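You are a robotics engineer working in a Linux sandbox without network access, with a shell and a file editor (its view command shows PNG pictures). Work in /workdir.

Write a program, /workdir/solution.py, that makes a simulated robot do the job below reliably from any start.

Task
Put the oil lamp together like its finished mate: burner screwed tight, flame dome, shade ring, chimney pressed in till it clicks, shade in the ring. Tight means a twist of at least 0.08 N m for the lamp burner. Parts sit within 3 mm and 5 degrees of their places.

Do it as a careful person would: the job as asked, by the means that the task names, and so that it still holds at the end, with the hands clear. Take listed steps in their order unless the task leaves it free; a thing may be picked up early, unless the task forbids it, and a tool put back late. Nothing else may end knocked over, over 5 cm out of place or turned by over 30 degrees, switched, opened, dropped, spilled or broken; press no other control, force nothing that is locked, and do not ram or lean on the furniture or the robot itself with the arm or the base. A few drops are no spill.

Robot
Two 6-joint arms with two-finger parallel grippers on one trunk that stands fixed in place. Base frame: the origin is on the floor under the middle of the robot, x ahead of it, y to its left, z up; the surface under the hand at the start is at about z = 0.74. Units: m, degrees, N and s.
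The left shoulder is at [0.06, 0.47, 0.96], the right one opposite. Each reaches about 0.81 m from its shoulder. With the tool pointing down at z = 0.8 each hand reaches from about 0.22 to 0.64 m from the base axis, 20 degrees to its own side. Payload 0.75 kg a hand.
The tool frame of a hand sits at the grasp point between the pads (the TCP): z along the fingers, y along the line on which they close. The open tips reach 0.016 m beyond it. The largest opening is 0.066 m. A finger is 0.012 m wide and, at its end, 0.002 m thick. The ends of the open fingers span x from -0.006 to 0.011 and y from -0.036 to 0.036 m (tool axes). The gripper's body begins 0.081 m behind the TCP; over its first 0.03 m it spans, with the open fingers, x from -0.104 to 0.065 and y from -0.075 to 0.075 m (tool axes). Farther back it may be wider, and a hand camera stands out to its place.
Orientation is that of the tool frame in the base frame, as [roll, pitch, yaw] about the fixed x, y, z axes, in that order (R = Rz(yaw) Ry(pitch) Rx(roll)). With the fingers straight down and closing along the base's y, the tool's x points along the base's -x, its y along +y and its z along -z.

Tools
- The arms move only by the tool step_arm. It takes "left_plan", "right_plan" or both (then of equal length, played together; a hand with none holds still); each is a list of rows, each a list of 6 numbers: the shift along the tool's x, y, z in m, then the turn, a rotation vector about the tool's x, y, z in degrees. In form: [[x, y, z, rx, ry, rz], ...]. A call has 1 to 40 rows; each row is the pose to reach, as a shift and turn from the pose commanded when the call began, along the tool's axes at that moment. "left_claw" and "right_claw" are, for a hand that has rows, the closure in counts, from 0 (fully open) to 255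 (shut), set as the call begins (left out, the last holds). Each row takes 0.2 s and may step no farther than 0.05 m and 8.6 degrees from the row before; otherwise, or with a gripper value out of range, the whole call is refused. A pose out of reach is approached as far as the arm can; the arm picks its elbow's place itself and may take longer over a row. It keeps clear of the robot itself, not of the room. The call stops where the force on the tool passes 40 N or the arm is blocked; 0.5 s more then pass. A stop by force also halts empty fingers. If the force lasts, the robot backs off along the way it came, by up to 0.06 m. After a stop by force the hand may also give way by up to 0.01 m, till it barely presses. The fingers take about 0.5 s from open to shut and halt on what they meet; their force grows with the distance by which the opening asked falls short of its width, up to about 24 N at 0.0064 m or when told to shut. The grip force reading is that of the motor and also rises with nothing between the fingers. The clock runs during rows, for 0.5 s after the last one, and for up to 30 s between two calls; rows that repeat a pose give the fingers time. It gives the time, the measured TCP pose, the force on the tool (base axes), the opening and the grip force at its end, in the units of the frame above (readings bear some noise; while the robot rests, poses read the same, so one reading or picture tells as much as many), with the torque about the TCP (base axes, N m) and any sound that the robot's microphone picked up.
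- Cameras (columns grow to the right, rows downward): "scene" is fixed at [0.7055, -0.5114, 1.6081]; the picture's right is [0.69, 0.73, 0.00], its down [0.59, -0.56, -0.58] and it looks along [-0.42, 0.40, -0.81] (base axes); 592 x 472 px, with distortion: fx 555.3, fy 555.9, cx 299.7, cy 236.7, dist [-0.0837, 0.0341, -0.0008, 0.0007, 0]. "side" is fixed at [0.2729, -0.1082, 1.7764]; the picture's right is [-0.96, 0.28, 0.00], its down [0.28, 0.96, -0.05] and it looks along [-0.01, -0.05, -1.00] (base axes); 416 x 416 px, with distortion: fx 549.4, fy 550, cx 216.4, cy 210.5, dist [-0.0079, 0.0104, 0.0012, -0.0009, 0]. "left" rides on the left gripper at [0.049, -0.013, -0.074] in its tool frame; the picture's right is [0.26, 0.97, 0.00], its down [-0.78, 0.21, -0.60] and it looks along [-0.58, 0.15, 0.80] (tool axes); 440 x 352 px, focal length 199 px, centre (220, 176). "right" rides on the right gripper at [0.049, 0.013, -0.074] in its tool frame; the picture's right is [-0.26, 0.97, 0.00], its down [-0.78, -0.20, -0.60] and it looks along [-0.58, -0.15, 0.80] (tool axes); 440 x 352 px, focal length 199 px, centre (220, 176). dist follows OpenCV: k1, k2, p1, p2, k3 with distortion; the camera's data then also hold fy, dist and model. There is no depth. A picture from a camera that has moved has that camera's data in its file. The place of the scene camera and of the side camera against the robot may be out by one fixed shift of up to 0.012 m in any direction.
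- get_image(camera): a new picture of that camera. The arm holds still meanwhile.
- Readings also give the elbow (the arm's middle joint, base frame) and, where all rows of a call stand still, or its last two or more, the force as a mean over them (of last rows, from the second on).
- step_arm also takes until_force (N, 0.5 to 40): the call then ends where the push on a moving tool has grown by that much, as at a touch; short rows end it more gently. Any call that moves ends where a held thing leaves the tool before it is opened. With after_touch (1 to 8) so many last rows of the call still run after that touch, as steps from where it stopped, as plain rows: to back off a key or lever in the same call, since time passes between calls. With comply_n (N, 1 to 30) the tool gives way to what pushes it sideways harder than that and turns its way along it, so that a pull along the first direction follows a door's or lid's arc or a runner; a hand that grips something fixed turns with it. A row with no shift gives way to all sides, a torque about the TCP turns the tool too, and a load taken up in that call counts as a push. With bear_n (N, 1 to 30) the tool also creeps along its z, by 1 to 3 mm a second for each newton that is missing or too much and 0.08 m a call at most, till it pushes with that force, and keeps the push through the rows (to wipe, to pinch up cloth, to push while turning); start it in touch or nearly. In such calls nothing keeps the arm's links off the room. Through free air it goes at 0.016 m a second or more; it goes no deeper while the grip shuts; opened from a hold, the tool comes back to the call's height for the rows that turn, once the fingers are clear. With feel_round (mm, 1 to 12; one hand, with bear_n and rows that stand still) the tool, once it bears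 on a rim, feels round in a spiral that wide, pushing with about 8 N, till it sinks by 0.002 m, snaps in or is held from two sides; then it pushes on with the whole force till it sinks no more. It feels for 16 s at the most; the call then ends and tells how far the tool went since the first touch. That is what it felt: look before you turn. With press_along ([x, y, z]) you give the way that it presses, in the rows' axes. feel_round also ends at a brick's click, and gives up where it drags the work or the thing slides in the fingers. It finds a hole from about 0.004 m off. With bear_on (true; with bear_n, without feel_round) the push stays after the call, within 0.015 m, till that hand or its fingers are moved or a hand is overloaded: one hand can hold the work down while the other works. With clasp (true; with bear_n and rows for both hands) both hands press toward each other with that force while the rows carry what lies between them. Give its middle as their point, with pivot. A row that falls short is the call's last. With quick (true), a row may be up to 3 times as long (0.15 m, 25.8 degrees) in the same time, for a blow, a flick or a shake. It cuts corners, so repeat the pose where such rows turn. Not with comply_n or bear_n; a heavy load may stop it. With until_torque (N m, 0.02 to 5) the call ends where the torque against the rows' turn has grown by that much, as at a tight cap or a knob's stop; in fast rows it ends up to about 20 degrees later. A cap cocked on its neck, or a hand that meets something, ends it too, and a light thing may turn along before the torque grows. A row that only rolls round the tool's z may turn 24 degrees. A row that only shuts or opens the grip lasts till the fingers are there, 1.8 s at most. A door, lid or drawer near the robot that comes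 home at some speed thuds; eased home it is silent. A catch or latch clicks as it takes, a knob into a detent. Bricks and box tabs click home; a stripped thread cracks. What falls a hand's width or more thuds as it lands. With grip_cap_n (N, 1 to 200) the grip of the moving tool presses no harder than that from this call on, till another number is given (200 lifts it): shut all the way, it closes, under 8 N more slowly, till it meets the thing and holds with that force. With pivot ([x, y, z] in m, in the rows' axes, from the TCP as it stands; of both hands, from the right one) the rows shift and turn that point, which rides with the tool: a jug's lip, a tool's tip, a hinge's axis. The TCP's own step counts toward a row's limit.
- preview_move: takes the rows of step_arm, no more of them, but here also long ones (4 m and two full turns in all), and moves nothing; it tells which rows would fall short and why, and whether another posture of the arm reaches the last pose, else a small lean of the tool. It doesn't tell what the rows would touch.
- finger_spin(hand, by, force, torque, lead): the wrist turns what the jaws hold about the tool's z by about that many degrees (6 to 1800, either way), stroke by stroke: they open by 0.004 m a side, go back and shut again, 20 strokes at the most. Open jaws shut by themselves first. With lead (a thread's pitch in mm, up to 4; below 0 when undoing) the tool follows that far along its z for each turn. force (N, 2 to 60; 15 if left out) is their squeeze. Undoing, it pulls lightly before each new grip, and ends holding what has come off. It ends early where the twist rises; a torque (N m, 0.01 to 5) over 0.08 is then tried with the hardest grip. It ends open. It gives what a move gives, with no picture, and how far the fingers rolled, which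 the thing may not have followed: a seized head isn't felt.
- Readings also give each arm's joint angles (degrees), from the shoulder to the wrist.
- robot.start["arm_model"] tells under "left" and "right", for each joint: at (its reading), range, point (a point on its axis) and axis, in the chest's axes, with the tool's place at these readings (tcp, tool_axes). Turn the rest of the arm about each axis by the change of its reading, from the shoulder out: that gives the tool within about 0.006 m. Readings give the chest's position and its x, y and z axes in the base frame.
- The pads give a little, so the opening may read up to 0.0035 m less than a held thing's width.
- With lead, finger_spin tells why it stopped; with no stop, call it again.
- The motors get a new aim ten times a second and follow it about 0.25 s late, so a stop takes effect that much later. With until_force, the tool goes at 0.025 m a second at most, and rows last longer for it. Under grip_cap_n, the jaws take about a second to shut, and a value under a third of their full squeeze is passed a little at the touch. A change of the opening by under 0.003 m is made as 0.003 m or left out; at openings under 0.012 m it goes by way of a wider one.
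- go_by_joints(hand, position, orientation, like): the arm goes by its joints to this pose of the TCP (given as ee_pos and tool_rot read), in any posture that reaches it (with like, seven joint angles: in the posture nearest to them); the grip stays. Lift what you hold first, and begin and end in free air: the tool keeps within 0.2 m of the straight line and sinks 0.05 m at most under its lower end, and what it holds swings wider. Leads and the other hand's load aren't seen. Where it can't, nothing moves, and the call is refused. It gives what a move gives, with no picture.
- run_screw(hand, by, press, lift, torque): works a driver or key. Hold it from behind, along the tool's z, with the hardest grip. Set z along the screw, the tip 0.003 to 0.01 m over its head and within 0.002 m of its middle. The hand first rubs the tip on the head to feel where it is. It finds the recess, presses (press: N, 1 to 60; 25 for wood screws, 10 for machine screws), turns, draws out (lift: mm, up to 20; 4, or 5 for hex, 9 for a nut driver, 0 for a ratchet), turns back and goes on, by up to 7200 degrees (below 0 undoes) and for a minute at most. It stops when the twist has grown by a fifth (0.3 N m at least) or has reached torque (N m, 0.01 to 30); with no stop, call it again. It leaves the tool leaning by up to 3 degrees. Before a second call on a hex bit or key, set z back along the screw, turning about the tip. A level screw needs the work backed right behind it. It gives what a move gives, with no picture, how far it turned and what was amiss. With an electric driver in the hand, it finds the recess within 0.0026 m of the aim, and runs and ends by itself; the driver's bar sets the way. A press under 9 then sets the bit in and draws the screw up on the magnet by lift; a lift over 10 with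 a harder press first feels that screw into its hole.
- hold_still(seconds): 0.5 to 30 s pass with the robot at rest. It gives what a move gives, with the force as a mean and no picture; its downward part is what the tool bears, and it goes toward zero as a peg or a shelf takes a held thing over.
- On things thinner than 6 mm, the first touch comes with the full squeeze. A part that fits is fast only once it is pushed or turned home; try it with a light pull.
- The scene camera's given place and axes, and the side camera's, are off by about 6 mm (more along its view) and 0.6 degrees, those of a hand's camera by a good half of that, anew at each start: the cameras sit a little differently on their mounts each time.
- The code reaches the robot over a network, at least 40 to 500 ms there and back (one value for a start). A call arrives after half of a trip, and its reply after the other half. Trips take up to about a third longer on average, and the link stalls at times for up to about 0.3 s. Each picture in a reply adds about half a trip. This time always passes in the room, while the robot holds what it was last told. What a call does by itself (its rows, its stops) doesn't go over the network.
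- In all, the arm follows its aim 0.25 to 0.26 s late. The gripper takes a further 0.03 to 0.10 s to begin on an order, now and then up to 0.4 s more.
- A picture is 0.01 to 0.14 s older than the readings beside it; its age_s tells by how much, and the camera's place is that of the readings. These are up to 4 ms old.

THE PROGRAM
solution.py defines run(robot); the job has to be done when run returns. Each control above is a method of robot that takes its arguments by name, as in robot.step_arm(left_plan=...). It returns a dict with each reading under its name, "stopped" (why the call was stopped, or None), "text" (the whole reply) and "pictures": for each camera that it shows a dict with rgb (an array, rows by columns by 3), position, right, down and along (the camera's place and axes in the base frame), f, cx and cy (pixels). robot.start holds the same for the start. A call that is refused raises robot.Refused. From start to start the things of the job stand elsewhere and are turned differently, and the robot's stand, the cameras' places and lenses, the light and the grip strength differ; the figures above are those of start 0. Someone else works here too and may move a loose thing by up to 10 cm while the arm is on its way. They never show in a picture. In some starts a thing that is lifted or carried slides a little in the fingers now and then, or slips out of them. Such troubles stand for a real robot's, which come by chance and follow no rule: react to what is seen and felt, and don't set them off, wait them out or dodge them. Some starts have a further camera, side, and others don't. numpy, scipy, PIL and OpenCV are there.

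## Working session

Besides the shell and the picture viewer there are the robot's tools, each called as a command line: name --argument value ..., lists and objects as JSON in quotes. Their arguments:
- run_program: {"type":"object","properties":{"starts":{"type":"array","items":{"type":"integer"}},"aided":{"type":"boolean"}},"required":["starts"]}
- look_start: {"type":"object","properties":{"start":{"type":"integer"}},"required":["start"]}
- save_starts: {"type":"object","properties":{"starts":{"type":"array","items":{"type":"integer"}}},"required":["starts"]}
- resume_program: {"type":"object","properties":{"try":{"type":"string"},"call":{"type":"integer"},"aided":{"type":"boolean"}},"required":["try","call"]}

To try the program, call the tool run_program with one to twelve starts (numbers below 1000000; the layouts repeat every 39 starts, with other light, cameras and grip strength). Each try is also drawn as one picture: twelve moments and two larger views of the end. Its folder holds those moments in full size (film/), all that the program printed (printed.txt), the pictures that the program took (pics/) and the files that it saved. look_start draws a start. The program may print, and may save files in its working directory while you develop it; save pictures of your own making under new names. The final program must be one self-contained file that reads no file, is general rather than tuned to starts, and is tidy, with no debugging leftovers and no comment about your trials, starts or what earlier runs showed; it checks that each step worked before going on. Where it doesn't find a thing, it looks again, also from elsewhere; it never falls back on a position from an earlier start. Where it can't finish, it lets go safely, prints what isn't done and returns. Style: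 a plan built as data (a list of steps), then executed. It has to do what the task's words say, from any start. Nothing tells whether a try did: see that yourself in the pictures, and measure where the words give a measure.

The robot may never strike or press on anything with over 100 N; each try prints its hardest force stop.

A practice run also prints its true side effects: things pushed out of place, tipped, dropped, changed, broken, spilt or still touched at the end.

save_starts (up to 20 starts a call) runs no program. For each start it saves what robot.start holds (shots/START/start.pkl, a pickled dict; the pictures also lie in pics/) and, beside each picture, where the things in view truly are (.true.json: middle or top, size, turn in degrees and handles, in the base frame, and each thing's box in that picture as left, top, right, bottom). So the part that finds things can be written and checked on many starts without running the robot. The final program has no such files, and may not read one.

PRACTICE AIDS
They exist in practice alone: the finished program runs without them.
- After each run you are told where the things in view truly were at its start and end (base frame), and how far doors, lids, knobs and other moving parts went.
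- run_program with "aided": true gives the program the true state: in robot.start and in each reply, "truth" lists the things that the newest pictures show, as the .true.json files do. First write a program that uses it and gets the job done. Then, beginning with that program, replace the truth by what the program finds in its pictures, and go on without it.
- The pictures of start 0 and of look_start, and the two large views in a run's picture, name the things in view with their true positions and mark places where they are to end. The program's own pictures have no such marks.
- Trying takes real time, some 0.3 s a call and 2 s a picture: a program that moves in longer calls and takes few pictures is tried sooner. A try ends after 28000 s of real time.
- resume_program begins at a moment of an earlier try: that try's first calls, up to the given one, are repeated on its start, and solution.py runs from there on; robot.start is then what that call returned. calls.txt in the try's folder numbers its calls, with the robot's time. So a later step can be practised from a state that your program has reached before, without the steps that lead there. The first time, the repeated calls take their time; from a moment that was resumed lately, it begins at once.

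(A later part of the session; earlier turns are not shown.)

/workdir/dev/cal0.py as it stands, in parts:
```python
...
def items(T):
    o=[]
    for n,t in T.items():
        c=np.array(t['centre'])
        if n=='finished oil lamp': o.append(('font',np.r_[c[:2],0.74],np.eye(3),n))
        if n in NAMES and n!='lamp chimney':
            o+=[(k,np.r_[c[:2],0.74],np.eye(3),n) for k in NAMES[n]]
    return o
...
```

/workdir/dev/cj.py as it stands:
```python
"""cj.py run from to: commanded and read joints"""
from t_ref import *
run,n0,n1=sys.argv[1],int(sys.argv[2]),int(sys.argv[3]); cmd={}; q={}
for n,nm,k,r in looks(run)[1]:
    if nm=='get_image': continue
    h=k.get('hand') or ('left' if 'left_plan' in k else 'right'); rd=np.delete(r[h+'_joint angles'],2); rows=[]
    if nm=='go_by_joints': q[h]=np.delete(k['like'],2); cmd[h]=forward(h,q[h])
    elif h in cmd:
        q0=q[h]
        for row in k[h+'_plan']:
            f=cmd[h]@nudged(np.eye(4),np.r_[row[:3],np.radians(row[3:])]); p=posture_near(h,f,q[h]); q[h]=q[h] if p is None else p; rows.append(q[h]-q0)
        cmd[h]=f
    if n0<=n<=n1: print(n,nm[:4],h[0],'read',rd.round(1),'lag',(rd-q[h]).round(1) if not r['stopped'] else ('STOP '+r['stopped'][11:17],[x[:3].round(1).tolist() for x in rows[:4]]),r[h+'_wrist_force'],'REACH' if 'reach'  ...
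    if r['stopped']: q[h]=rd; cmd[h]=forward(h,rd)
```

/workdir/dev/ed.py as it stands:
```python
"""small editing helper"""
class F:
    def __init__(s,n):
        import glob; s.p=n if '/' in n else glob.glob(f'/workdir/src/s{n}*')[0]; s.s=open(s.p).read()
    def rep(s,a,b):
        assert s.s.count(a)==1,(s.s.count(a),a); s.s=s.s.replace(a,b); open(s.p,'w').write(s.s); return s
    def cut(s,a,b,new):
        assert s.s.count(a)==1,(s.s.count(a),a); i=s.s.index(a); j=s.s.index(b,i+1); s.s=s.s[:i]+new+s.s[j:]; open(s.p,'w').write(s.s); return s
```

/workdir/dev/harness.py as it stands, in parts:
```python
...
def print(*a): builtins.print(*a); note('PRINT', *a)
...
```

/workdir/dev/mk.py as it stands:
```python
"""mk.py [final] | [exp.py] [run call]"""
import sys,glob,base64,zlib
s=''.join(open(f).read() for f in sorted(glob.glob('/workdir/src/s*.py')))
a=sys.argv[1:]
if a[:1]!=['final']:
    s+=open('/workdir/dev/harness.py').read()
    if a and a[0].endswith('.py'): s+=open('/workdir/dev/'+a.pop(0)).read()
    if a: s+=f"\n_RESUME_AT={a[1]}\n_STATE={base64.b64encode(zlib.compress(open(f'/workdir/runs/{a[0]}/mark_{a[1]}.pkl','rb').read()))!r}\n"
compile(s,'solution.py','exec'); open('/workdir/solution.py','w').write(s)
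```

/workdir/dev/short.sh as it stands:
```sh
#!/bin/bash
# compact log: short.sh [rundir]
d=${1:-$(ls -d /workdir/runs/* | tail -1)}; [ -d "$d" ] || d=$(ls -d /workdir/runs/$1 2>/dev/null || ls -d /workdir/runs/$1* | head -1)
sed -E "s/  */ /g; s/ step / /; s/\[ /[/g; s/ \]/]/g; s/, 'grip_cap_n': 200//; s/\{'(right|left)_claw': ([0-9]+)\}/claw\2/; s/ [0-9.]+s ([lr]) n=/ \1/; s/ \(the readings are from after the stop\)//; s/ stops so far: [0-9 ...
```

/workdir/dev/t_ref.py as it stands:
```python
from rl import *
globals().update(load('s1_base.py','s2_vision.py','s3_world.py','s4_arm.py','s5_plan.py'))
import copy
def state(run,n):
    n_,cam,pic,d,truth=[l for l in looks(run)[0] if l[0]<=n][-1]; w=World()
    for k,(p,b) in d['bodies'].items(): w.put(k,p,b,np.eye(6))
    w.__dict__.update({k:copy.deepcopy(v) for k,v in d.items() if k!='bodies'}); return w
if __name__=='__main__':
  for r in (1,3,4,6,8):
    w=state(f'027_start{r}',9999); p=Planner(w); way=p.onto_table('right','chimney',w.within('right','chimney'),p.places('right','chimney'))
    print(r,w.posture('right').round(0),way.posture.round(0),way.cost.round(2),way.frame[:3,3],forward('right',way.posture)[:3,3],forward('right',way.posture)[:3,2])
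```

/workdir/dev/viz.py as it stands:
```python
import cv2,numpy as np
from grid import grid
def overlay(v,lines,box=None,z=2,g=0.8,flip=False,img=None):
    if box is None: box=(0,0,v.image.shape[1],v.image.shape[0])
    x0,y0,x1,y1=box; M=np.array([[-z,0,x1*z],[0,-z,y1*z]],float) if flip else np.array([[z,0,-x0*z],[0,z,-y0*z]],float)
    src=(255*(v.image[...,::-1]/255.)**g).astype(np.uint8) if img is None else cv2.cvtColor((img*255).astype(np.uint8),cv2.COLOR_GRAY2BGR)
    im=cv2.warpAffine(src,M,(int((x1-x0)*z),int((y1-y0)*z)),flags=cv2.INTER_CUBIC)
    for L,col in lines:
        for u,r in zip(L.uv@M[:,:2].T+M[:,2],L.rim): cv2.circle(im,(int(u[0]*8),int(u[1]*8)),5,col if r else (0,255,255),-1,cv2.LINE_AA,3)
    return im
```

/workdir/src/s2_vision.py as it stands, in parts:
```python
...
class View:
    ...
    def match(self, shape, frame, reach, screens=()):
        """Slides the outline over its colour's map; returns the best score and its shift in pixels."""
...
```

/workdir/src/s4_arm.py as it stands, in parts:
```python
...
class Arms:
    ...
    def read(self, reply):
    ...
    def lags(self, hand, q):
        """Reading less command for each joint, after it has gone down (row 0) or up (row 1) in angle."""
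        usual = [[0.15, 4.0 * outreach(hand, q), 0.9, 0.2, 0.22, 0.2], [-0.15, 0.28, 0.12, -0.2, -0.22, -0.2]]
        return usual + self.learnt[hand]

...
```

```bash
cd /workdir/dev; python3 cj.py 031_start12 131 149; python3 rl.py 031_start12 137:burner:40- 139:burner:40- 150:burner:40- s480
```

```text
131 step r read [46.9 33.1 67.1  5.3 59.2 -5.4] lag [-0.   0.2 -0.1 -0.1  0.4  0. ] [2.5, 1.0, 3.5] 
133 step r read [46.8 34.5 69.6  5.5 55.5 -6. ] lag [ 0.2  0.4  0.2 -0.3  0.2 -0.1] [2.3, 3.3, 4.9] 
134 step r read [46.7 34.5 69.7  6.  55.4 -6.2] lag [ 0.1  2.2 -0.2  0.2  0.6 -0.1] [9.7, 11.2, -1.7] 
135 step r read [46.7 34.4 69.8  6.  55.2 -6.2] lag [ 0.2  2.2 -0.3 -0.3  0.6  0.1] [13.6, 13.9, -1.3] 
136 step r read [46.7 34.3 70.6  6.  54.6 -6.3] lag [ 0.2  2.2  0.1 -0.3  0.5  0.1] [13.4, 13.8, -1.4] 
138 step r read [46.7 35.  71.9  5.8 50.9 -6.3] lag [-0.3 -0.9 -0.2  0.  -0.1  0.1] [-3.9, -6.0, 13.5] 
140 step r read [46.8 35.8 70.7  5.7 53.8 -6. ] lag [-0.3  2.3 -0.3  0.1  0.9 -0.1] [12.4, 12.4, -1.4] 
141 step r read [46.9 36.  71.   5.7 52.2 -6.5] lag [-0.2  0.1 -0.4  0.1  0.4 -0.3] [4.1, 3.8, 11.6] 
142 step r read [46.9 35.8 71.3  5.8 52.4 -6.9] lag [ 0.2  2.1 -0.5 -0.3  0.5 -0.3] [11.7, 13.0, 0.5] 
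143 step r read [46.7 35.8 71.5  6.4 51.8 -7.3] lag [ 0.2 -0.2 -0.   0.   0.2 -0. ] [-2.0, -0.9, 9.2] 
144 step r read [46.8 35.4 72.4  6.  51.7 -7.1] lag [ 0.   1.8  0.3 -0.3 -0.  -0.1] [11.8, 12.6, -1.1] 
145 step r read [46.7 36.1 71.4  6.3 51.6 -7.3] lag [ 0.1 -0.1  0.5 -0.   0.3 -0.1] [-4.5, -4.4, 7.0] 
146 step r read [46.7 36.2 71.4  6.3 51.6 -7.3] lag [ 0.1  0.   0.5 -0.   0.3 -0.1] [-4.9, -4.3, 5.8] 
147 step r read [46.7 36.2 71.4  6.3 52.  -7.3] lag [-0.   0.5  0.2 -0.   0.1 -0.1] [-1.9, -1.7, 3.2] 
148 step r read [46.7 36.2 71.4  6.5 52.1 -7.6] lag [-0.   0.5  0.2  0.2  0.2 -0.4] [-4.3, -3.2, 1.1] 
149 step r read [46.7 34.8 68.9  6.2 56.2 -7.2] lag [-0.   2.3  0.8 -0.1 -0.1 -0.1] [0.8, 1.0, -7.4] 
```

View /workdir/out/g.png

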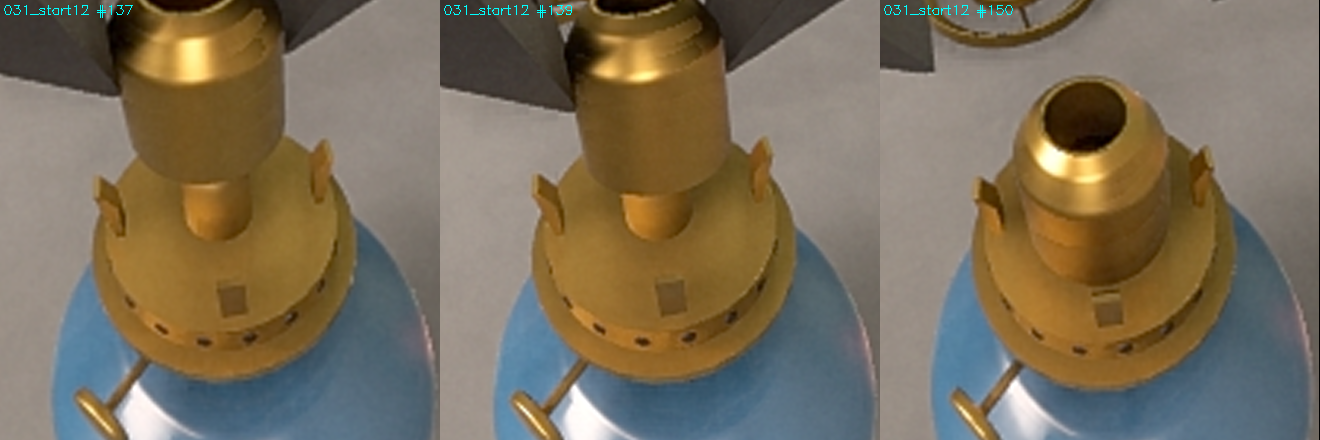

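```bash
cd /workdir/dev; python3 - <<'E'
from ed import F
F('4').rep('''            self.lag[hand] = np.where(moved, self.lags(hand, q)[(moved + 1) // 2, range(6)], self.lag[hand])
            last = np.where(going, q, last)
            commands.append(np.where(moved, last - self.lag[hand], self.command[hand]))
''','''            lag = np.where(moved, self.lags(hand, q)[(moved + 1) // 2, range(6)], self.lag[hand])
            stages = [last] if abs(lag - self.lag[hand]).max() > 0.35 else []
            last, self.lag[hand] = np.where(going, q, last), lag
            commands += [np.where(moved, stage - lag, self.command[hand]) for stage in stages + [last]]
''').rep('''        """Goes through true postures, each joint commanded ahead by its lag; may learn from what it misses."""''','''        """Goes through true postures, each joint commanded ahead by its lag; may learn from what it misses.

        A joint that turns back takes up its play before the arm goes on."""''')
E
cat > st.py <<'E'
"""st.py prefix: first misfit after each sink/press, final seat errors, troubles"""
import sys,glob,re,numpy as np
np.set_printoptions(linewidth=200,suppress=True,precision=1)
M={}
for d in sorted(glob.glob('/workdir/runs/'+sys.argv[1]+'*')):
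    L=open(d+'/log.txt').read().split('\n'); name=None
    for l in L:
        m=re.match(r'MARK offered (\w+)',l)
        if m: name=m[1]
        m=re.match(r'  misfit \[(.*)\] (.*)',l)
        if m and name: v=np.array(m[1].split(),float); M.setdefault(name,[]).append((np.hypot(*v[:2]),v[2])); name=None
for n,v in M.items(): v=np.array(v); print(n,'aside',v[:,0],'\n     rise',v[:,1])
E
python3 st.py 031; cd ..; for s in 12 18; do dev/short.sh 031_start$s | grep -B7 -A9 "has been moved\|not between" | cut -c1-190; done
```

```text
burner aside [0.6 2.1 0.3 3.  2.2 2.2 1.5 2.3 2.5 4.  2.9] 
     rise [3.3 3.8 3.6 3.7 3.  3.  3.  3.6 4.6 2.8 3.1]
dome aside [1.8 1.1 6.6 0.3 0.6 1.7 2.9 0.6 1.1 0.4 1.8] 
     rise [ 0.7  0.9 12.3 -1.1 -0.6 -1.1  2.8 -0.9 -0.6 -0.5 -0.6]
ring aside [2.  0.9 2.6 1.4 1.5 2.4 1.2 1.2 1.7 1.1 1. ] 
     rise [-0.4  1.1  5.3 -1.3 -0.3 -0.4 -0.7 -0.3  0.5 -1.  -0.3]
chimney aside [2.  0.1 0.7 1.3 0.4 2.  1.7 0.7 1.5 1.  1.2] 
     rise [0.1 0.3 0.3 0.6 0.5 0.5 0.6 0.5 1.4 0.9 0.7]
shade aside [3.2 2.  1.6 3.2 4.4 1.6 2.4 1.8 3.  1.9 3.2] 
     rise [-0.3 -0.6  0.1  0.4  2.1  0.2 -0.8  0.8  0.1 -0.2  0.1]
#106 l5 [526. 12.9 784.] g42.0
#107 l5 [527.4 12.7 787.2] g42.0
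 settle [-1.34 -0.79 -1.77] [0.3 0.17 0.06] q [40. 59. 50. 22. 48. -46.]
#108 look left fo:0.85/0.4/3 ma:0.84/0.3/0 sh:0.83/0.8/2 do!:0.00/1.0/-1 | err fo[0.2 -1.7 0.] sh[-1.2 -1.4 0.5]
#109 look scene ms:0.78/0.9/1 ma:0.85/0.8/1 sh:0.94/0.8/0 ri:0.92/1.0/1 | err ri[0. -1.8 0.5] sh[-0.9 -1.5 0.5]
#110 look side ms:0.94/0.9/0 ma:0.90/0.6/0 fo:0.89/0.4/0 sh:0.93/1.0/0 ri:0.97/0.5/0 bu:1.00/1.0/0 ch:0.61/1.0/1 | err fo[0.1 -1.8 0.] ri[-0.1 -2. 0.5] sh[-1. -1.5 0.5] bu[0.1 -1.1 0.5]t0.0/
search dome ['left','scene','side'] True [1.09 1.06 1.03] [0.571,-0.072,0.754]
PRINT Trouble when I came to set the flame dome on the burner: the dome has been moved.
>> recover
#112 l3 claw31 [525.9 13.2 784.] g58.0
#113 l8 [526.6 15.2 831.3] g58.0
#114 look left do:0.98/1.0/5 fo:0.83/0.4/2 ma:0.91/0.7/1 sh:0.98/1.0/0 do:0.98/1.0/12 | err fo[0.3 -1.8 0.] do[1.5 -3.9 0.5] sh[-0.9 -1.8 0.5]
>> pick dome ('right',1.13,20,[35.0,59.0,38.0,10.0,65.0,-32.0])
#115 r3 claw93 [219.5 -465.2 1025.9] g41.6
#116 l34 [217.5 471. 1023.3] g58.0
#117 r35 [570.1 -67.5 841.1] g41.6
#118 look right fo:0.86/0.2/3 sh:0.71/0.2/1 ma:1.00/0.2/1 do:0.86/1.0/1 | err fo[-0.4 -1.9 0.] do[-1. -2.4 0.5] sh[-1.8 -2.6 0.5]
#18 r8 [269. -218.9 766.2] g66.0
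#19 r3 [268.5 -219.4 764.8] g66.0
 settle [0.48 1.25 0.31] [0.49 -0.35 -0.14] q [49. 20. 129. 0. 30. -35.]
#20 look right fo:0.96/0.2/0 bu:0.82/1.0/2 ri:0.93/1.0/1 | err fo[-5.8 -4. -0.] ri[-5.1 -3.5 0.5] bu[-5. -3.2 0.]
#21 r3 claw255 [268.4 -219.7 764.7] g46.3
#22 look right bu:0.86/0.8/1 ri:0.91/1.0/1 | err ri[-5.1 -3.3 0.5] bu[-5.1 -3.2 -0.7]t0.7/0
#23 r8 [269.3 -218.4 803.] g0.0 stopped in row 6 (right hand): the held thing left the tool
PRINT Trouble when I came to screw the burner tight: the burner is not between the fingers.
>> recover
#24 r3 claw31 [269.7 -218.4 802.9] g58.0
#25 r8 [271.3 -215.9 857.6] g58.0
#26 look right sh:0.95/0.4/1 fo:0.98/0.4/0 ri:0.95/1.0/1 | err fo[-5.6 -3.8 -0.] ri[-4.9 -3.1 0.5] sh[-5.8 -3.6 0.5]
search burner ['right'] True [0.61 0.01 -0.] [0.263,-0.234,0.76]
>> pick burner ('right',1.31,0,[50.0,10.0,127.0,0.0,43.0,-44.0])
#27 r3 claw0 [271.5 -214.9 858.9] g65.8
#28 56.7s go_b r n=0 [271.1 -215.4 859.] g65.8
#29 r2 [265.3 -218.7 831.] g65.8
--
#150 look right ch:0.87/0.6/1 | err ch[-10. -3.5 0.1]
#151 r3 claw255 [519.2 -406.8 757.9] g26.3
#152 look right ch:0.83/0.5/1 | err ch[-8.8 -3.7 0.1]t97.2/97
#153 r8 [519.3 -407.2 796.4] g26.3
#154 look right sh:0.85/0.2/0 ch:0.84/0.4/2 | err sh[-9.1 -3.2 0.5] ch[-10.3 -3.7 0.9]t96.8/97
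>> set_down right chimney
#155 r36 [546.3 -402.2 950.3] g0.0 heard: thud stopped in row 7 (right hand): the held thing left the tool
PRINT Trouble when I came to press the chimney in till it clicks: the chimney is not between the fingers.
>> recover
#156 r3 claw31 [547.1 -402.2 950.] g58.0
#157 r8 [547.2 -402.2 1009.] g58.0
#158 look right sh:0.96/0.7/2 | err sh[-9.2 -3.3 0.5]
search chimney ['right'] True [0.53 0.12 0.09] [0.585,-0.455,0.76]
>> pick chimney ('right',3.55,97,[2.0,51.0,53.0,-0.0,76.0,-0.0])
#159 r3 claw97 [547.9 -402.1 1012.9] g40.8
#160 300.9s go_b r n=0 [548.3 -401.4 1011.6] g40.8
#161 r10 [631.2 -450.3 830.] g40.8
```

```bash
cd /workdir; python3 dev/mk.py
```

```text
(no output)
```

run_program --starts '[32,21,22,23,24,26,28,29,30,31,35,36]' --aided true

```text
start 32: the program ran to its end; ended at 735 s after 366 calls; force stops 0; side effects: none; picture: runs/032_start32/film.png
truly, at the start (base frame, m): china lamp font middle [0.594, 0.043, 0.788], turned -121.0 degrees; flame dome middle [0.513, -0.083, 0.753], turned 37.0 degrees; shade ring middle [0.434, 0.07, 0.744], turned 168.0 degrees; lamp shade middle [0.482, -0.219, 0.774], turned -127.0 degrees; lamp burner middle [0.515, 0.217, 0.76], turned -18.0 degrees; lamp chimney middle [0.652, -0.254, 0.76], turned -57.0 degrees; new idler wheel middle [0.408, 0.4, 0.745], turned -90.0 degrees; cracked idler wheel middle [0.498, 0.395, 0.745], turned -90.0 degrees; green scrap tray middle [0.613, 0.375, 0.751], turned -90.0 degrees
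truly, at the end (base frame, m): china lamp font middle [0.357, 0.23, 0.788], turned 154.0 degrees; flame dome middle [0.357, 0.23, 0.868], turned 78.0 degrees; shade ring middle [0.357, 0.23, 0.853], turned -169.0 degrees; lamp shade middle [0.358, 0.228, 0.885], turned -88.0 degrees; lamp chimney middle [0.357, 0.23, 0.908], turned 31.0 degrees; new idler wheel middle [0.408, 0.4, 0.745], turned -90.0 degrees; cracked idler wheel middle [0.498, 0.395, 0.745], turned -90.0 degrees; portable record player middle [0.528, 0.59, 0.796], turned -90.0 degrees
Trouble when I came to press the chimney in till it clicks: the chimney is not between the fingers.
Trouble when I came to set the shade in the ring: the shade is not between the fingers.
The lamp is put together.

start 21: the program ran to its end; ended at 837 s after 425 calls; force stops 0; side effects: none; picture: runs/032_start21/film.png
truly, at the start (base frame, m): china lamp font middle [0.462, -0.148, 0.788], turned -120.0 degrees; flame dome middle [0.585, -0.14, 0.753], turned -48.0 degrees; shade ring middle [0.521, 0.197, 0.744], turned 28.0 degrees; lamp shade middle [0.311, -0.057, 0.774], turned 84.0 degrees; lamp burner middle [0.438, 0.077, 0.76], turned -164.0 degrees; lamp chimney middle [0.323, 0.086, 0.76], turned 99.0 degrees; cracked idler wheel middle [0.398, 0.395, 0.745], turned -90.0 degrees; new idler wheel middle [0.308, 0.4, 0.745], turned -90.0 degrees; green scrap tray middle [0.513, 0.375, 0.751], turned -90.0 degrees; tent card middle [0.678, 0.15, 0.765], turned -90.0 degrees; finished oil lamp middle [0.698, 0.03, 0.851], turned -120.0 degrees
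truly, at the end (base frame, m): china lamp font middle [0.46, -0.151, 0.788], turned -116.0 degrees; flame dome middle [0.461, -0.151, 0.868], turned -85.0 degrees; shade ring middle [0.46, -0.151, 0.853], turned 36.0 degrees; lamp shade middle [0.461, -0.15, 0.885], turned 51.0 degrees; lamp burner middle [0.463, -0.155, 0.849], turned -61.0 degrees; lamp chimney middle [0.46, -0.151, 0.908], turned 48.0 degrees; new idler wheel middle [0.308, 0.4, 0.745], turned -90.0 degrees; cracked idler wheel middle [0.398, 0.395, 0.745], turned -90.0 degrees; portable record player middle [0.428, 0.59, 0.796], turned -90.0 degrees; green scrap tray middle [0.513, 0.375, 0.751], turned -90.0 degrees
Trouble when I came to set the shade ring on the burner: the ring is not between the fingers.
Trouble when I came to press the chimney in till it clicks: the chimney is not between the fingers.
Trouble when I came to set the shade in the ring: the shade is not between the fingers.
The lamp is put together.

start 22: the program ran to its end; ended at 468 s after 229 calls; force stops 0; side effects: none; picture: runs/032_start22/film.png
truly, at the start (base frame, m): china lamp font middle [0.427, -0.061, 0.788], turned 161.0 degrees; flame dome middle [0.319, -0.032, 0.753], turned 31.0 degrees; shade ring middle [0.313, 0.102, 0.744], turned -171.0 degrees; lamp shade middle [0.275, -0.33, 0.774], turned 84.0 degrees; lamp burner middle [0.313, -0.148, 0.76], turned 152.0 degrees; lamp chimney middle [0.393, -0.227, 0.76], turned -96.0 degrees; cracked idler wheel middle [0.348, 0.295, 0.745], turned -90.0 degrees; new idler wheel middle [0.258, 0.3, 0.745], turned -90.0 degrees; green scrap tray middle [0.463, 0.275, 0.751], turned -90.0 degrees; finished oil lamp middle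 [0.648, -0.07, 0.851], turned -120.0 degrees; tent card middle [0.628, 0.05, 0.765], turned -90.0 degrees; portable record player middle [0.378, 0.49, 0.796], turned -90.0 degrees
truly, at the end (base frame, m): china lamp font middle [0.426, -0.067, 0.788], turned 151.0 degrees; flame dome middle [0.426, -0.067, 0.868], turned 34.0 degrees; shade ring middle [0.426, -0.067, 0.853], turned 164.0 degrees; lamp shade middle [0.425, -0.066, 0.885], turned 45.0 degrees; lamp burner middle [0.421, -0.069, 0.849], turned -160.0 degrees; lamp chimney middle [0.426, -0.067, 0.908], turned 87.0 degrees; portable record player middle [0.378, 0.49, 0.796], turned -90.0 degrees; new idler wheel middle [0.258, 0.3, 0.745], turned -90.0 degrees; cracked idler wheel middle [0.348, 0.295, 0.745], turned -90.0 degrees; green scrap tray middle [0.463, 0.275, 0.751], turned -90.0 degrees
The lamp is put together.

start 23: the program ran to its end; ended at 530 s after 250 calls; force stops 0; side effects: none; picture: runs/032_start23/film.png
truly, at the start (base frame, m): china lamp font middle [0.372, 0.054, 0.788], turned 82.0 degrees; flame dome middle [0.37, -0.266, 0.753], turned 138.0 degrees; shade ring middle [0.519, 0.028, 0.744], turned 45.0 degrees; lamp shade middle [0.448, -0.138, 0.774], turned -128.0 degrees; lamp burner middle [0.599, -0.19, 0.76], turned -179.0 degrees; lamp chimney middle [0.519, -0.284, 0.76], turned -76.0 degrees; new idler wheel middle [0.308, 0.3, 0.745], turned -90.0 degrees; cracked idler wheel middle [0.398, 0.295, 0.745], turned -90.0 degrees; green scrap tray middle [0.513, 0.275, 0.751], turned -90.0 degrees
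truly, at the end (base frame, m): china lamp font middle [0.371, 0.051, 0.788], turned 87.0 degrees; flame dome middle [0.37, 0.052, 0.868], turned -148.0 degrees; shade ring middle [0.37, 0.051, 0.853], turned 60.0 degrees; lamp shade middle [0.371, 0.052, 0.885], turned -142.0 degrees; lamp burner middle [0.375, 0.049, 0.849], turned -30.0 degrees; lamp chimney middle [0.371, 0.051, 0.908], turned 173.0 degrees; portable record player middle [0.428, 0.49, 0.796], turned -90.0 degrees; new idler wheel middle [0.308, 0.3, 0.745], turned -90.0 degrees; cracked idler wheel middle [0.398, 0.295, 0.745], turned -90.0 degrees; turntable platter middle [0.368, 0.718, 0.76], turned -90.0 degrees; green scrap tray middle [0.513, 0.275, 0.751], turned -90.0 degrees
Trouble when I came to press the chimney in till it clicks: the chimney is not between the fingers.
Trouble when I came to set the shade in the ring: the shade does not go down onto its seat.
The lamp is put together.

start 24: the program ran to its end; ended at 525 s after 266 calls; force stops 0; side effects: none; picture: runs/032_start24/film.png
truly, at the start (base frame, m): china lamp font middle [0.364, -0.155, 0.788], turned 72.0 degrees; flame dome middle [0.63, -0.314, 0.753], turned -106.0 degrees; shade ring middle [0.555, 0.043, 0.744], turned 17.0 degrees; lamp shade middle [0.45, -0.344, 0.774], turned -57.0 degrees; lamp burner middle [0.38, 0.097, 0.76], turned 124.0 degrees; lamp chimney middle [0.535, -0.109, 0.76], turned -19.0 degrees; new idler wheel middle [0.358, 0.3, 0.745], turned -90.0 degrees; cracked idler wheel middle [0.448, 0.295, 0.745], turned -90.0 degrees; green scrap tray middle [0.563, 0.275, 0.751], turned -90.0 degrees
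truly, at the end (base frame, m): china lamp font middle [0.371, -0.157, 0.788], turned 68.0 degrees; flame dome middle [0.371, -0.157, 0.868], turned -86.0 degrees; shade ring middle [0.371, -0.158, 0.853], turned -73.0 degrees; lamp shade middle [0.37, -0.158, 0.885], turned -57.0 degrees; lamp burner middle [0.367, -0.155, 0.849], turned 148.0 degrees; lamp chimney middle [0.371, -0.157, 0.908], turned -66.0 degrees; new idler wheel middle [0.358, 0.3, 0.745], turned -90.0 degrees; portable record player middle [0.478, 0.49, 0.796], turned -90.0 degrees; cracked idler wheel middle [0.448, 0.295, 0.745], turned -90.0 degrees
The lamp is put together.

start 26: the program ran to its end; ended at 469 s after 250 calls; force stops 0; side effects: none; picture: runs/032_start26/film.png
truly, at the start (base frame, m): china lamp font middle [0.301, -0.06, 0.788], turned 67.0 degrees; flame dome middle [0.435, -0.033, 0.753], turned -13.0 degrees; shade ring middle [0.543, 0.04, 0.744], turned -61.0 degrees; lamp shade middle [0.417, -0.22, 0.774], turned 30.0 degrees; lamp burner middle [0.544, -0.168, 0.76], turned 66.0 degrees; lamp chimney middle [0.301, -0.396, 0.76], turned -124.0 degrees; new idler wheel middle [0.308, 0.3, 0.745], turned -90.0 degrees; finished oil lamp middle [0.698, -0.07, 0.851], turned -120.0 degrees; cracked idler wheel middle [0.398, 0.295, 0.745], turned -90.0 degrees; green scrap tray middle [0.513, 0.275, 0.751], turned -90.0 degrees
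truly, at the end (base frame, m): china lamp font middle [0.295, -0.065, 0.788], turned 49.0 degrees; flame dome middle [0.295, -0.065, 0.868], turned -34.0 degrees; shade ring middle [0.295, -0.066, 0.853], turned -70.0 degrees; lamp shade middle [0.296, -0.066, 0.885], turned 37.0 degrees; lamp burner middle [0.292, -0.061, 0.849], turned 126.0 degrees; lamp chimney middle [0.295, -0.065, 0.908], turned -70.0 degrees; portable record player middle [0.428, 0.49, 0.796], turned -90.0 degrees; new idler wheel middle [0.308, 0.3, 0.745], turned -90.0 degrees; cracked idler wheel middle [0.398, 0.295, 0.745], turned -90.0 degrees; green scrap tray middle [0.513, 0.275, 0.751], turned -90.0 degrees
The lamp is put together.

start 28: the program ran to its end; ended at 571 s after 263 calls; force stops 0; side effects: none; picture: runs/032_start28/film.png
truly, at the start (base frame, m): china lamp font middle [0.462, -0.176, 0.788], turned 166.0 degrees; flame dome middle [0.48, -0.293, 0.753], turned -133.0 degrees; shade ring middle [0.394, 0.033, 0.744], turned -147.0 degrees; lamp shade middle [0.378, -0.37, 0.774], turned -74.0 degrees; lamp burner middle [0.263, -0.143, 0.76], turned -2.0 degrees; lamp chimney middle [0.258, -0.227, 0.76], turned -19.0 degrees; cracked idler wheel middle [0.398, 0.195, 0.745], turned -90.0 degrees; new idler wheel middle [0.308, 0.2, 0.745], turned -90.0 degrees; green scrap tray middle [0.513, 0.175, 0.751], turned -90.0 degrees; finished oil lamp middle [0.698, -0.17, 0.851], turned -120.0 degrees; tent card middle [0.678, -0.05, 0.765], turned -90.0 degrees; portable record player middle [0.428, 0.39, 0.796], turned -90.0 degrees
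truly, at the end (base frame, m): china lamp font middle [0.47, -0.182, 0.788], turned 171.0 degrees; flame dome middle [0.47, -0.182, 0.868], turned 141.0 degrees; shade ring middle [0.47, -0.182, 0.853], turned -136.0 degrees; lamp shade middle [0.471, -0.181, 0.885], turned -21.0 degrees; lamp burner middle [0.474, -0.179, 0.849], turned 40.0 degrees; lamp chimney middle [0.47, -0.182, 0.908], turned -22.0 degrees; turntable platter middle [0.368, 0.618, 0.76], turned -90.0 degrees; portable record player middle [0.428, 0.39, 0.796], turned -90.0 degrees; new idler wheel middle [0.308, 0.2, 0.745], turned -90.0 degrees; cracked idler wheel middle [0.398, 0.195, 0.745], turned -90.0 degrees
Trouble when I came to set the shade in the ring: the shade is not between the fingers.
The lamp is put together.

start 29: the program ran to its end; ended at 451 s after 212 calls; force stops 0; side effects: none; picture: runs/032_start29/film.png
truly, at the start (base frame, m): china lamp font middle [0.561, -0.28, 0.788], turned -20.0 degrees; flame dome middle [0.333, -0.475, 0.753], turned -147.0 degrees; shade ring middle [0.557, -0.033, 0.744], turned 125.0 degrees; lamp shade middle [0.398, -0.287, 0.774], turned -65.0 degrees; lamp burner middle [0.408, -0.152, 0.76], turned -73.0 degrees; lamp chimney middle [0.465, -0.447, 0.76], turned -88.0 degrees; new idler wheel middle [0.358, 0.2, 0.745], turned -90.0 degrees; cracked idler wheel middle [0.448, 0.195, 0.745], turned -90.0 degrees; green scrap tray middle [0.563, 0.175, 0.751], turned -90.0 degrees; tent card middle [0.728, -0.05, 0.765], turned -90.0 degrees; portable record player middle [0.478, 0.39, 0.796], turned -90.0 degrees
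truly, at the end (base frame, m): china lamp font middle [0.553, -0.301, 0.788], turned -43.0 degrees; flame dome middle [0.553, -0.301, 0.868], turned 113.0 degrees; shade ring middle [0.553, -0.301, 0.853], turned 79.0 degrees; lamp shade middle [0.553, -0.301, 0.885], turned -34.0 degrees; lamp burner middle [0.555, -0.306, 0.849], turned -72.0 degrees; lamp chimney middle [0.553, -0.301, 0.908], turned -158.0 degrees; turntable platter middle [0.418, 0.618, 0.76], turned -90.0 degrees; portable record player middle [0.478, 0.39, 0.796], turned -90.0 degrees; new idler wheel middle [0.358, 0.2, 0.745], turned -90.0 degrees; cracked idler wheel middle [0.448, 0.195, 0.745], turned -90.0 degrees
The lamp is put together.

start 30: the program ran to its end; ended at 572 s after 264 calls; force stops 0; side effects: none; picture: runs/032_start30/film.png
truly, at the start (base frame, m): china lamp font middle [0.446, -0.174, 0.788], turned -148.0 degrees; flame dome middle [0.268, 0.017, 0.753], turned -40.0 degrees; shade ring middle [0.425, -0.013, 0.744], turned 174.0 degrees; lamp shade middle [0.326, -0.319, 0.774], turned 140.0 degrees; lamp burner middle [0.295, 0.123, 0.76], turned 95.0 degrees; lamp chimney middle [0.3, -0.081, 0.76], turned -159.0 degrees; cracked idler wheel middle [0.348, 0.345, 0.745], turned -90.0 degrees; finished oil lamp middle [0.648, -0.02, 0.851], turned -120.0 degrees; green scrap tray middle [0.463, 0.325, 0.751], turned -90.0 degrees; new idler wheel middle [0.258, 0.35, 0.745], turned -90.0 degrees; tent card middle [0.628, 0.1, 0.765], turned -90.0 degrees
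truly, at the end (base frame, m): china lamp font middle [0.446, -0.17, 0.788], turned -160.0 degrees; flame dome middle [0.446, -0.17, 0.868], turned -128.0 degrees; shade ring middle [0.446, -0.169, 0.853], turned 146.0 degrees; lamp shade middle [0.447, -0.169, 0.885], turned -166.0 degrees; lamp burner middle [0.444, -0.165, 0.849], turned 116.0 degrees; lamp chimney middle [0.446, -0.17, 0.908], turned -10.0 degrees; new idler wheel middle [0.258, 0.35, 0.745], turned -90.0 degrees; portable record player middle [0.378, 0.54, 0.796], turned -90.0 degrees; cracked idler wheel middle [0.348, 0.345, 0.745], turned -90.0 degrees; green scrap tray middle [0.463, 0.325, 0.751], turned -90.0 degrees; turntable platter middle [0.318, 0.768, 0.76], turned -90.0 degrees
The lamp is put together.

start 31: the program ran to its end; ended at 621 s after 302 calls; force stops 0; side effects: none; picture: runs/032_start31/film.png
truly, at the start (base frame, m): china lamp font middle [0.533, -0.071, 0.788], turned 28.0 degrees; flame dome middle [0.472, -0.218, 0.753], turned 84.0 degrees; shade ring middle [0.447, 0.134, 0.744], turned -43.0 degrees; lamp shade middle [0.673, -0.326, 0.774], turned 84.0 degrees; lamp burner middle [0.399, -0.163, 0.76], turned -70.0 degrees; lamp chimney middle [0.385, -0.006, 0.76], turned 177.0 degrees; new idler wheel middle [0.358, 0.3, 0.745], turned -90.0 degrees; cracked idler wheel middle [0.448, 0.295, 0.745], turned -90.0 degrees; green scrap tray middle [0.563, 0.275, 0.751], turned -90.0 degrees
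truly, at the end (base frame, m): china lamp font middle [0.497, -0.369, 0.788], turned -15.0 degrees; flame dome middle [0.497, -0.37, 0.868], turned -44.0 degrees; shade ring middle [0.497, -0.37, 0.853], turned -116.0 degrees; lamp shade middle [0.499, -0.37, 0.885], turned 80.0 degrees; lamp burner middle [0.498, -0.374, 0.849], turned -79.0 degrees; lamp chimney middle [0.497, -0.37, 0.908], turned -69.0 degrees; new idler wheel middle [0.358, 0.3, 0.745], turned -90.0 degrees; portable record player middle [0.478, 0.49, 0.796], turned -90.0 degrees; cracked idler wheel middle [0.448, 0.295, 0.745], turned -90.0 degrees; turntable platter middle [0.418, 0.718, 0.76], turned -90.0 degrees
Trouble when I came to set the shade ring on the burner: the ring is not between the fingers.
The lamp is put together.

start 35: the program ran to its end; ended at 441 s after 220 calls; force stops 0; side effects: none; picture: runs/032_start35/film.png
truly, at the start (base frame, m): china lamp font middle [0.319, 0.051, 0.788], turned -46.0 degrees; flame dome middle [0.262, -0.236, 0.753], turned 80.0 degrees; shade ring middle [0.472, -0.085, 0.744], turned 61.0 degrees; lamp shade middle [0.374, -0.446, 0.774], turned 55.0 degrees; lamp burner middle [0.385, -0.309, 0.76], turned -29.0 degrees; lamp chimney middle [0.5, -0.239, 0.76], turned 24.0 degrees; cracked idler wheel middle [0.348, 0.195, 0.745], turned -90.0 degrees; new idler wheel middle [0.258, 0.2, 0.745], turned -90.0 degrees; green scrap tray middle [0.463, 0.175, 0.751], turned -90.0 degrees; finished oil lamp middle [0.648, -0.17, 0.851], turned -120.0 degrees; portable record player middle [0.378, 0.39, 0.796], turned -90.0 degrees; tent card middle [0.628, -0.05, 0.765], turned -90.0 degrees
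truly, at the end (base frame, m): china lamp font middle [0.321, 0.049, 0.788], turned -43.0 degrees; flame dome middle [0.322, 0.049, 0.868], turned 19.0 degrees; shade ring middle [0.322, 0.05, 0.853], turned 58.0 degrees; lamp shade middle [0.321, 0.051, 0.885], turned 68.0 degrees; lamp burner middle [0.316, 0.05, 0.849], turned 173.0 degrees; lamp chimney middle [0.321, 0.049, 0.908], turned -33.0 degrees; portable record player middle [0.378, 0.39, 0.796], turned -90.0 degrees; turntable platter middle [0.318, 0.618, 0.76], turned -90.0 degrees; new idler wheel middle [0.258, 0.2, 0.745], turned -90.0 degrees; cracked idler wheel middle [0.348, 0.195, 0.745], turned -90.0 degrees
The lamp is put together.

start 36: the program ran to its end; ended at 561 s after 262 calls; force stops 2, the hardest at 40 N; side effects: none; picture: runs/032_start36/film.png
truly, at the start (base frame, m): china lamp font middle [0.331, -0.183, 0.788], turned -47.0 degrees; flame dome middle [0.462, -0.212, 0.753], turned 106.0 degrees; shade ring middle [0.545, 0.107, 0.744], turned -25.0 degrees; lamp shade middle [0.378, -0.352, 0.774], turned 108.0 degrees; lamp burner middle [0.267, -0.037, 0.76], turned 118.0 degrees; lamp chimney middle [0.515, -0.07, 0.76], turned -100.0 degrees; new idler wheel middle [0.308, 0.3, 0.745], turned -90.0 degrees; cracked idler wheel middle [0.398, 0.295, 0.745], turned -90.0 degrees; green scrap tray middle [0.513, 0.275, 0.751], turned -90.0 degrees; tent card middle [0.678, 0.05, 0.765], turned -90.0 degrees; finished oil lamp middle [0.698, -0.07, 0.851], turned -120.0 degrees
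truly, at the end (base frame, m): china lamp font middle [0.331, -0.189, 0.788], turned -58.0 degrees; flame dome middle [0.331, -0.19, 0.868], turned 116.0 degrees; shade ring middle [0.331, -0.19, 0.853], turned -77.0 degrees; lamp shade middle [0.332, -0.189, 0.885], turned 90.0 degrees; lamp burner middle [0.329, -0.185, 0.849], turned 116.0 degrees; lamp chimney middle [0.331, -0.189, 0.908], turned -51.0 degrees; portable record player middle [0.428, 0.49, 0.796], turned -90.0 degrees; new idler wheel middle [0.308, 0.3, 0.745], turned -90.0 degrees; cracked idler wheel middle [0.398, 0.295, 0.745], turned -90.0 degrees; turntable platter middle [0.368, 0.718, 0.76], turned -90.0 degrees
The lamp is put together.
```

```bash
cd /workdir && ls && ls dev src && wc -l src/*.py && cat dev/mk.py
```

```text
dev
out
pics
runs
shots
solution.py
src
src_ctx2
start0
dev:
ba.py
base0.py
cal0.py
cal1.py
cj.py
e1.py
e2.py
e3.py
e4.py
e5.py
e6.py
e7.py
e8.py
ed.py
err.py
err2.py
ex1.py
ex2.py
fing.py
fing2.py
fl.py
fric.py
grid.py
harness.py
kin0.py
last.sh
ld.py
lib0.py
mchim.py
mk.py
mont.py
mring.py
mv.py
ph.py
rl.py
short.sh
st.py
stiff.py
t_anc.py
t_glass.py
t_hand.py
t_hand2.py
t_p2.py
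t_plan.py
t_ref.py
t_set.py
t_start.py
t_tab.py
t_tab2.py
tr.py
tt.py
v0.py
viz.py
zo.py

src:
s1_base.py
s2_vision.py
s3_world.py
s4_arm.py
s5_plan.py
s6_job.py
  166 src/s1_base.py
  300 src/s2_vision.py
  471 src/s3_world.py
  261 src/s4_arm.py
  243 src/s5_plan.py
  504 src/s6_job.py
 1945 total
"""mk.py [final] | [exp.py] [run call]"""
import sys,glob,base64,zlib
s=''.join(open(f).read() for f in sorted(glob.glob('/workdir/src/s*.py')))
a=sys.argv[1:]
if a[:1]!=['final']:
    s+=open('/workdir/dev/harness.py').read()
    if a and a[0].endswith('.py'): s+=open('/workdir/dev/'+a.pop(0)).read()
    if a: s+=f"\n_RESUME_AT={a[1]}\n_STATE={base64.b64encode(zlib.compress(open(f'/workdir/runs/{a[0]}/mark_{a[1]}.pkl','rb').read()))!r}\n"
compile(s,'solution.py','exec'); open('/workdir/solution.py','w').write(s)
```

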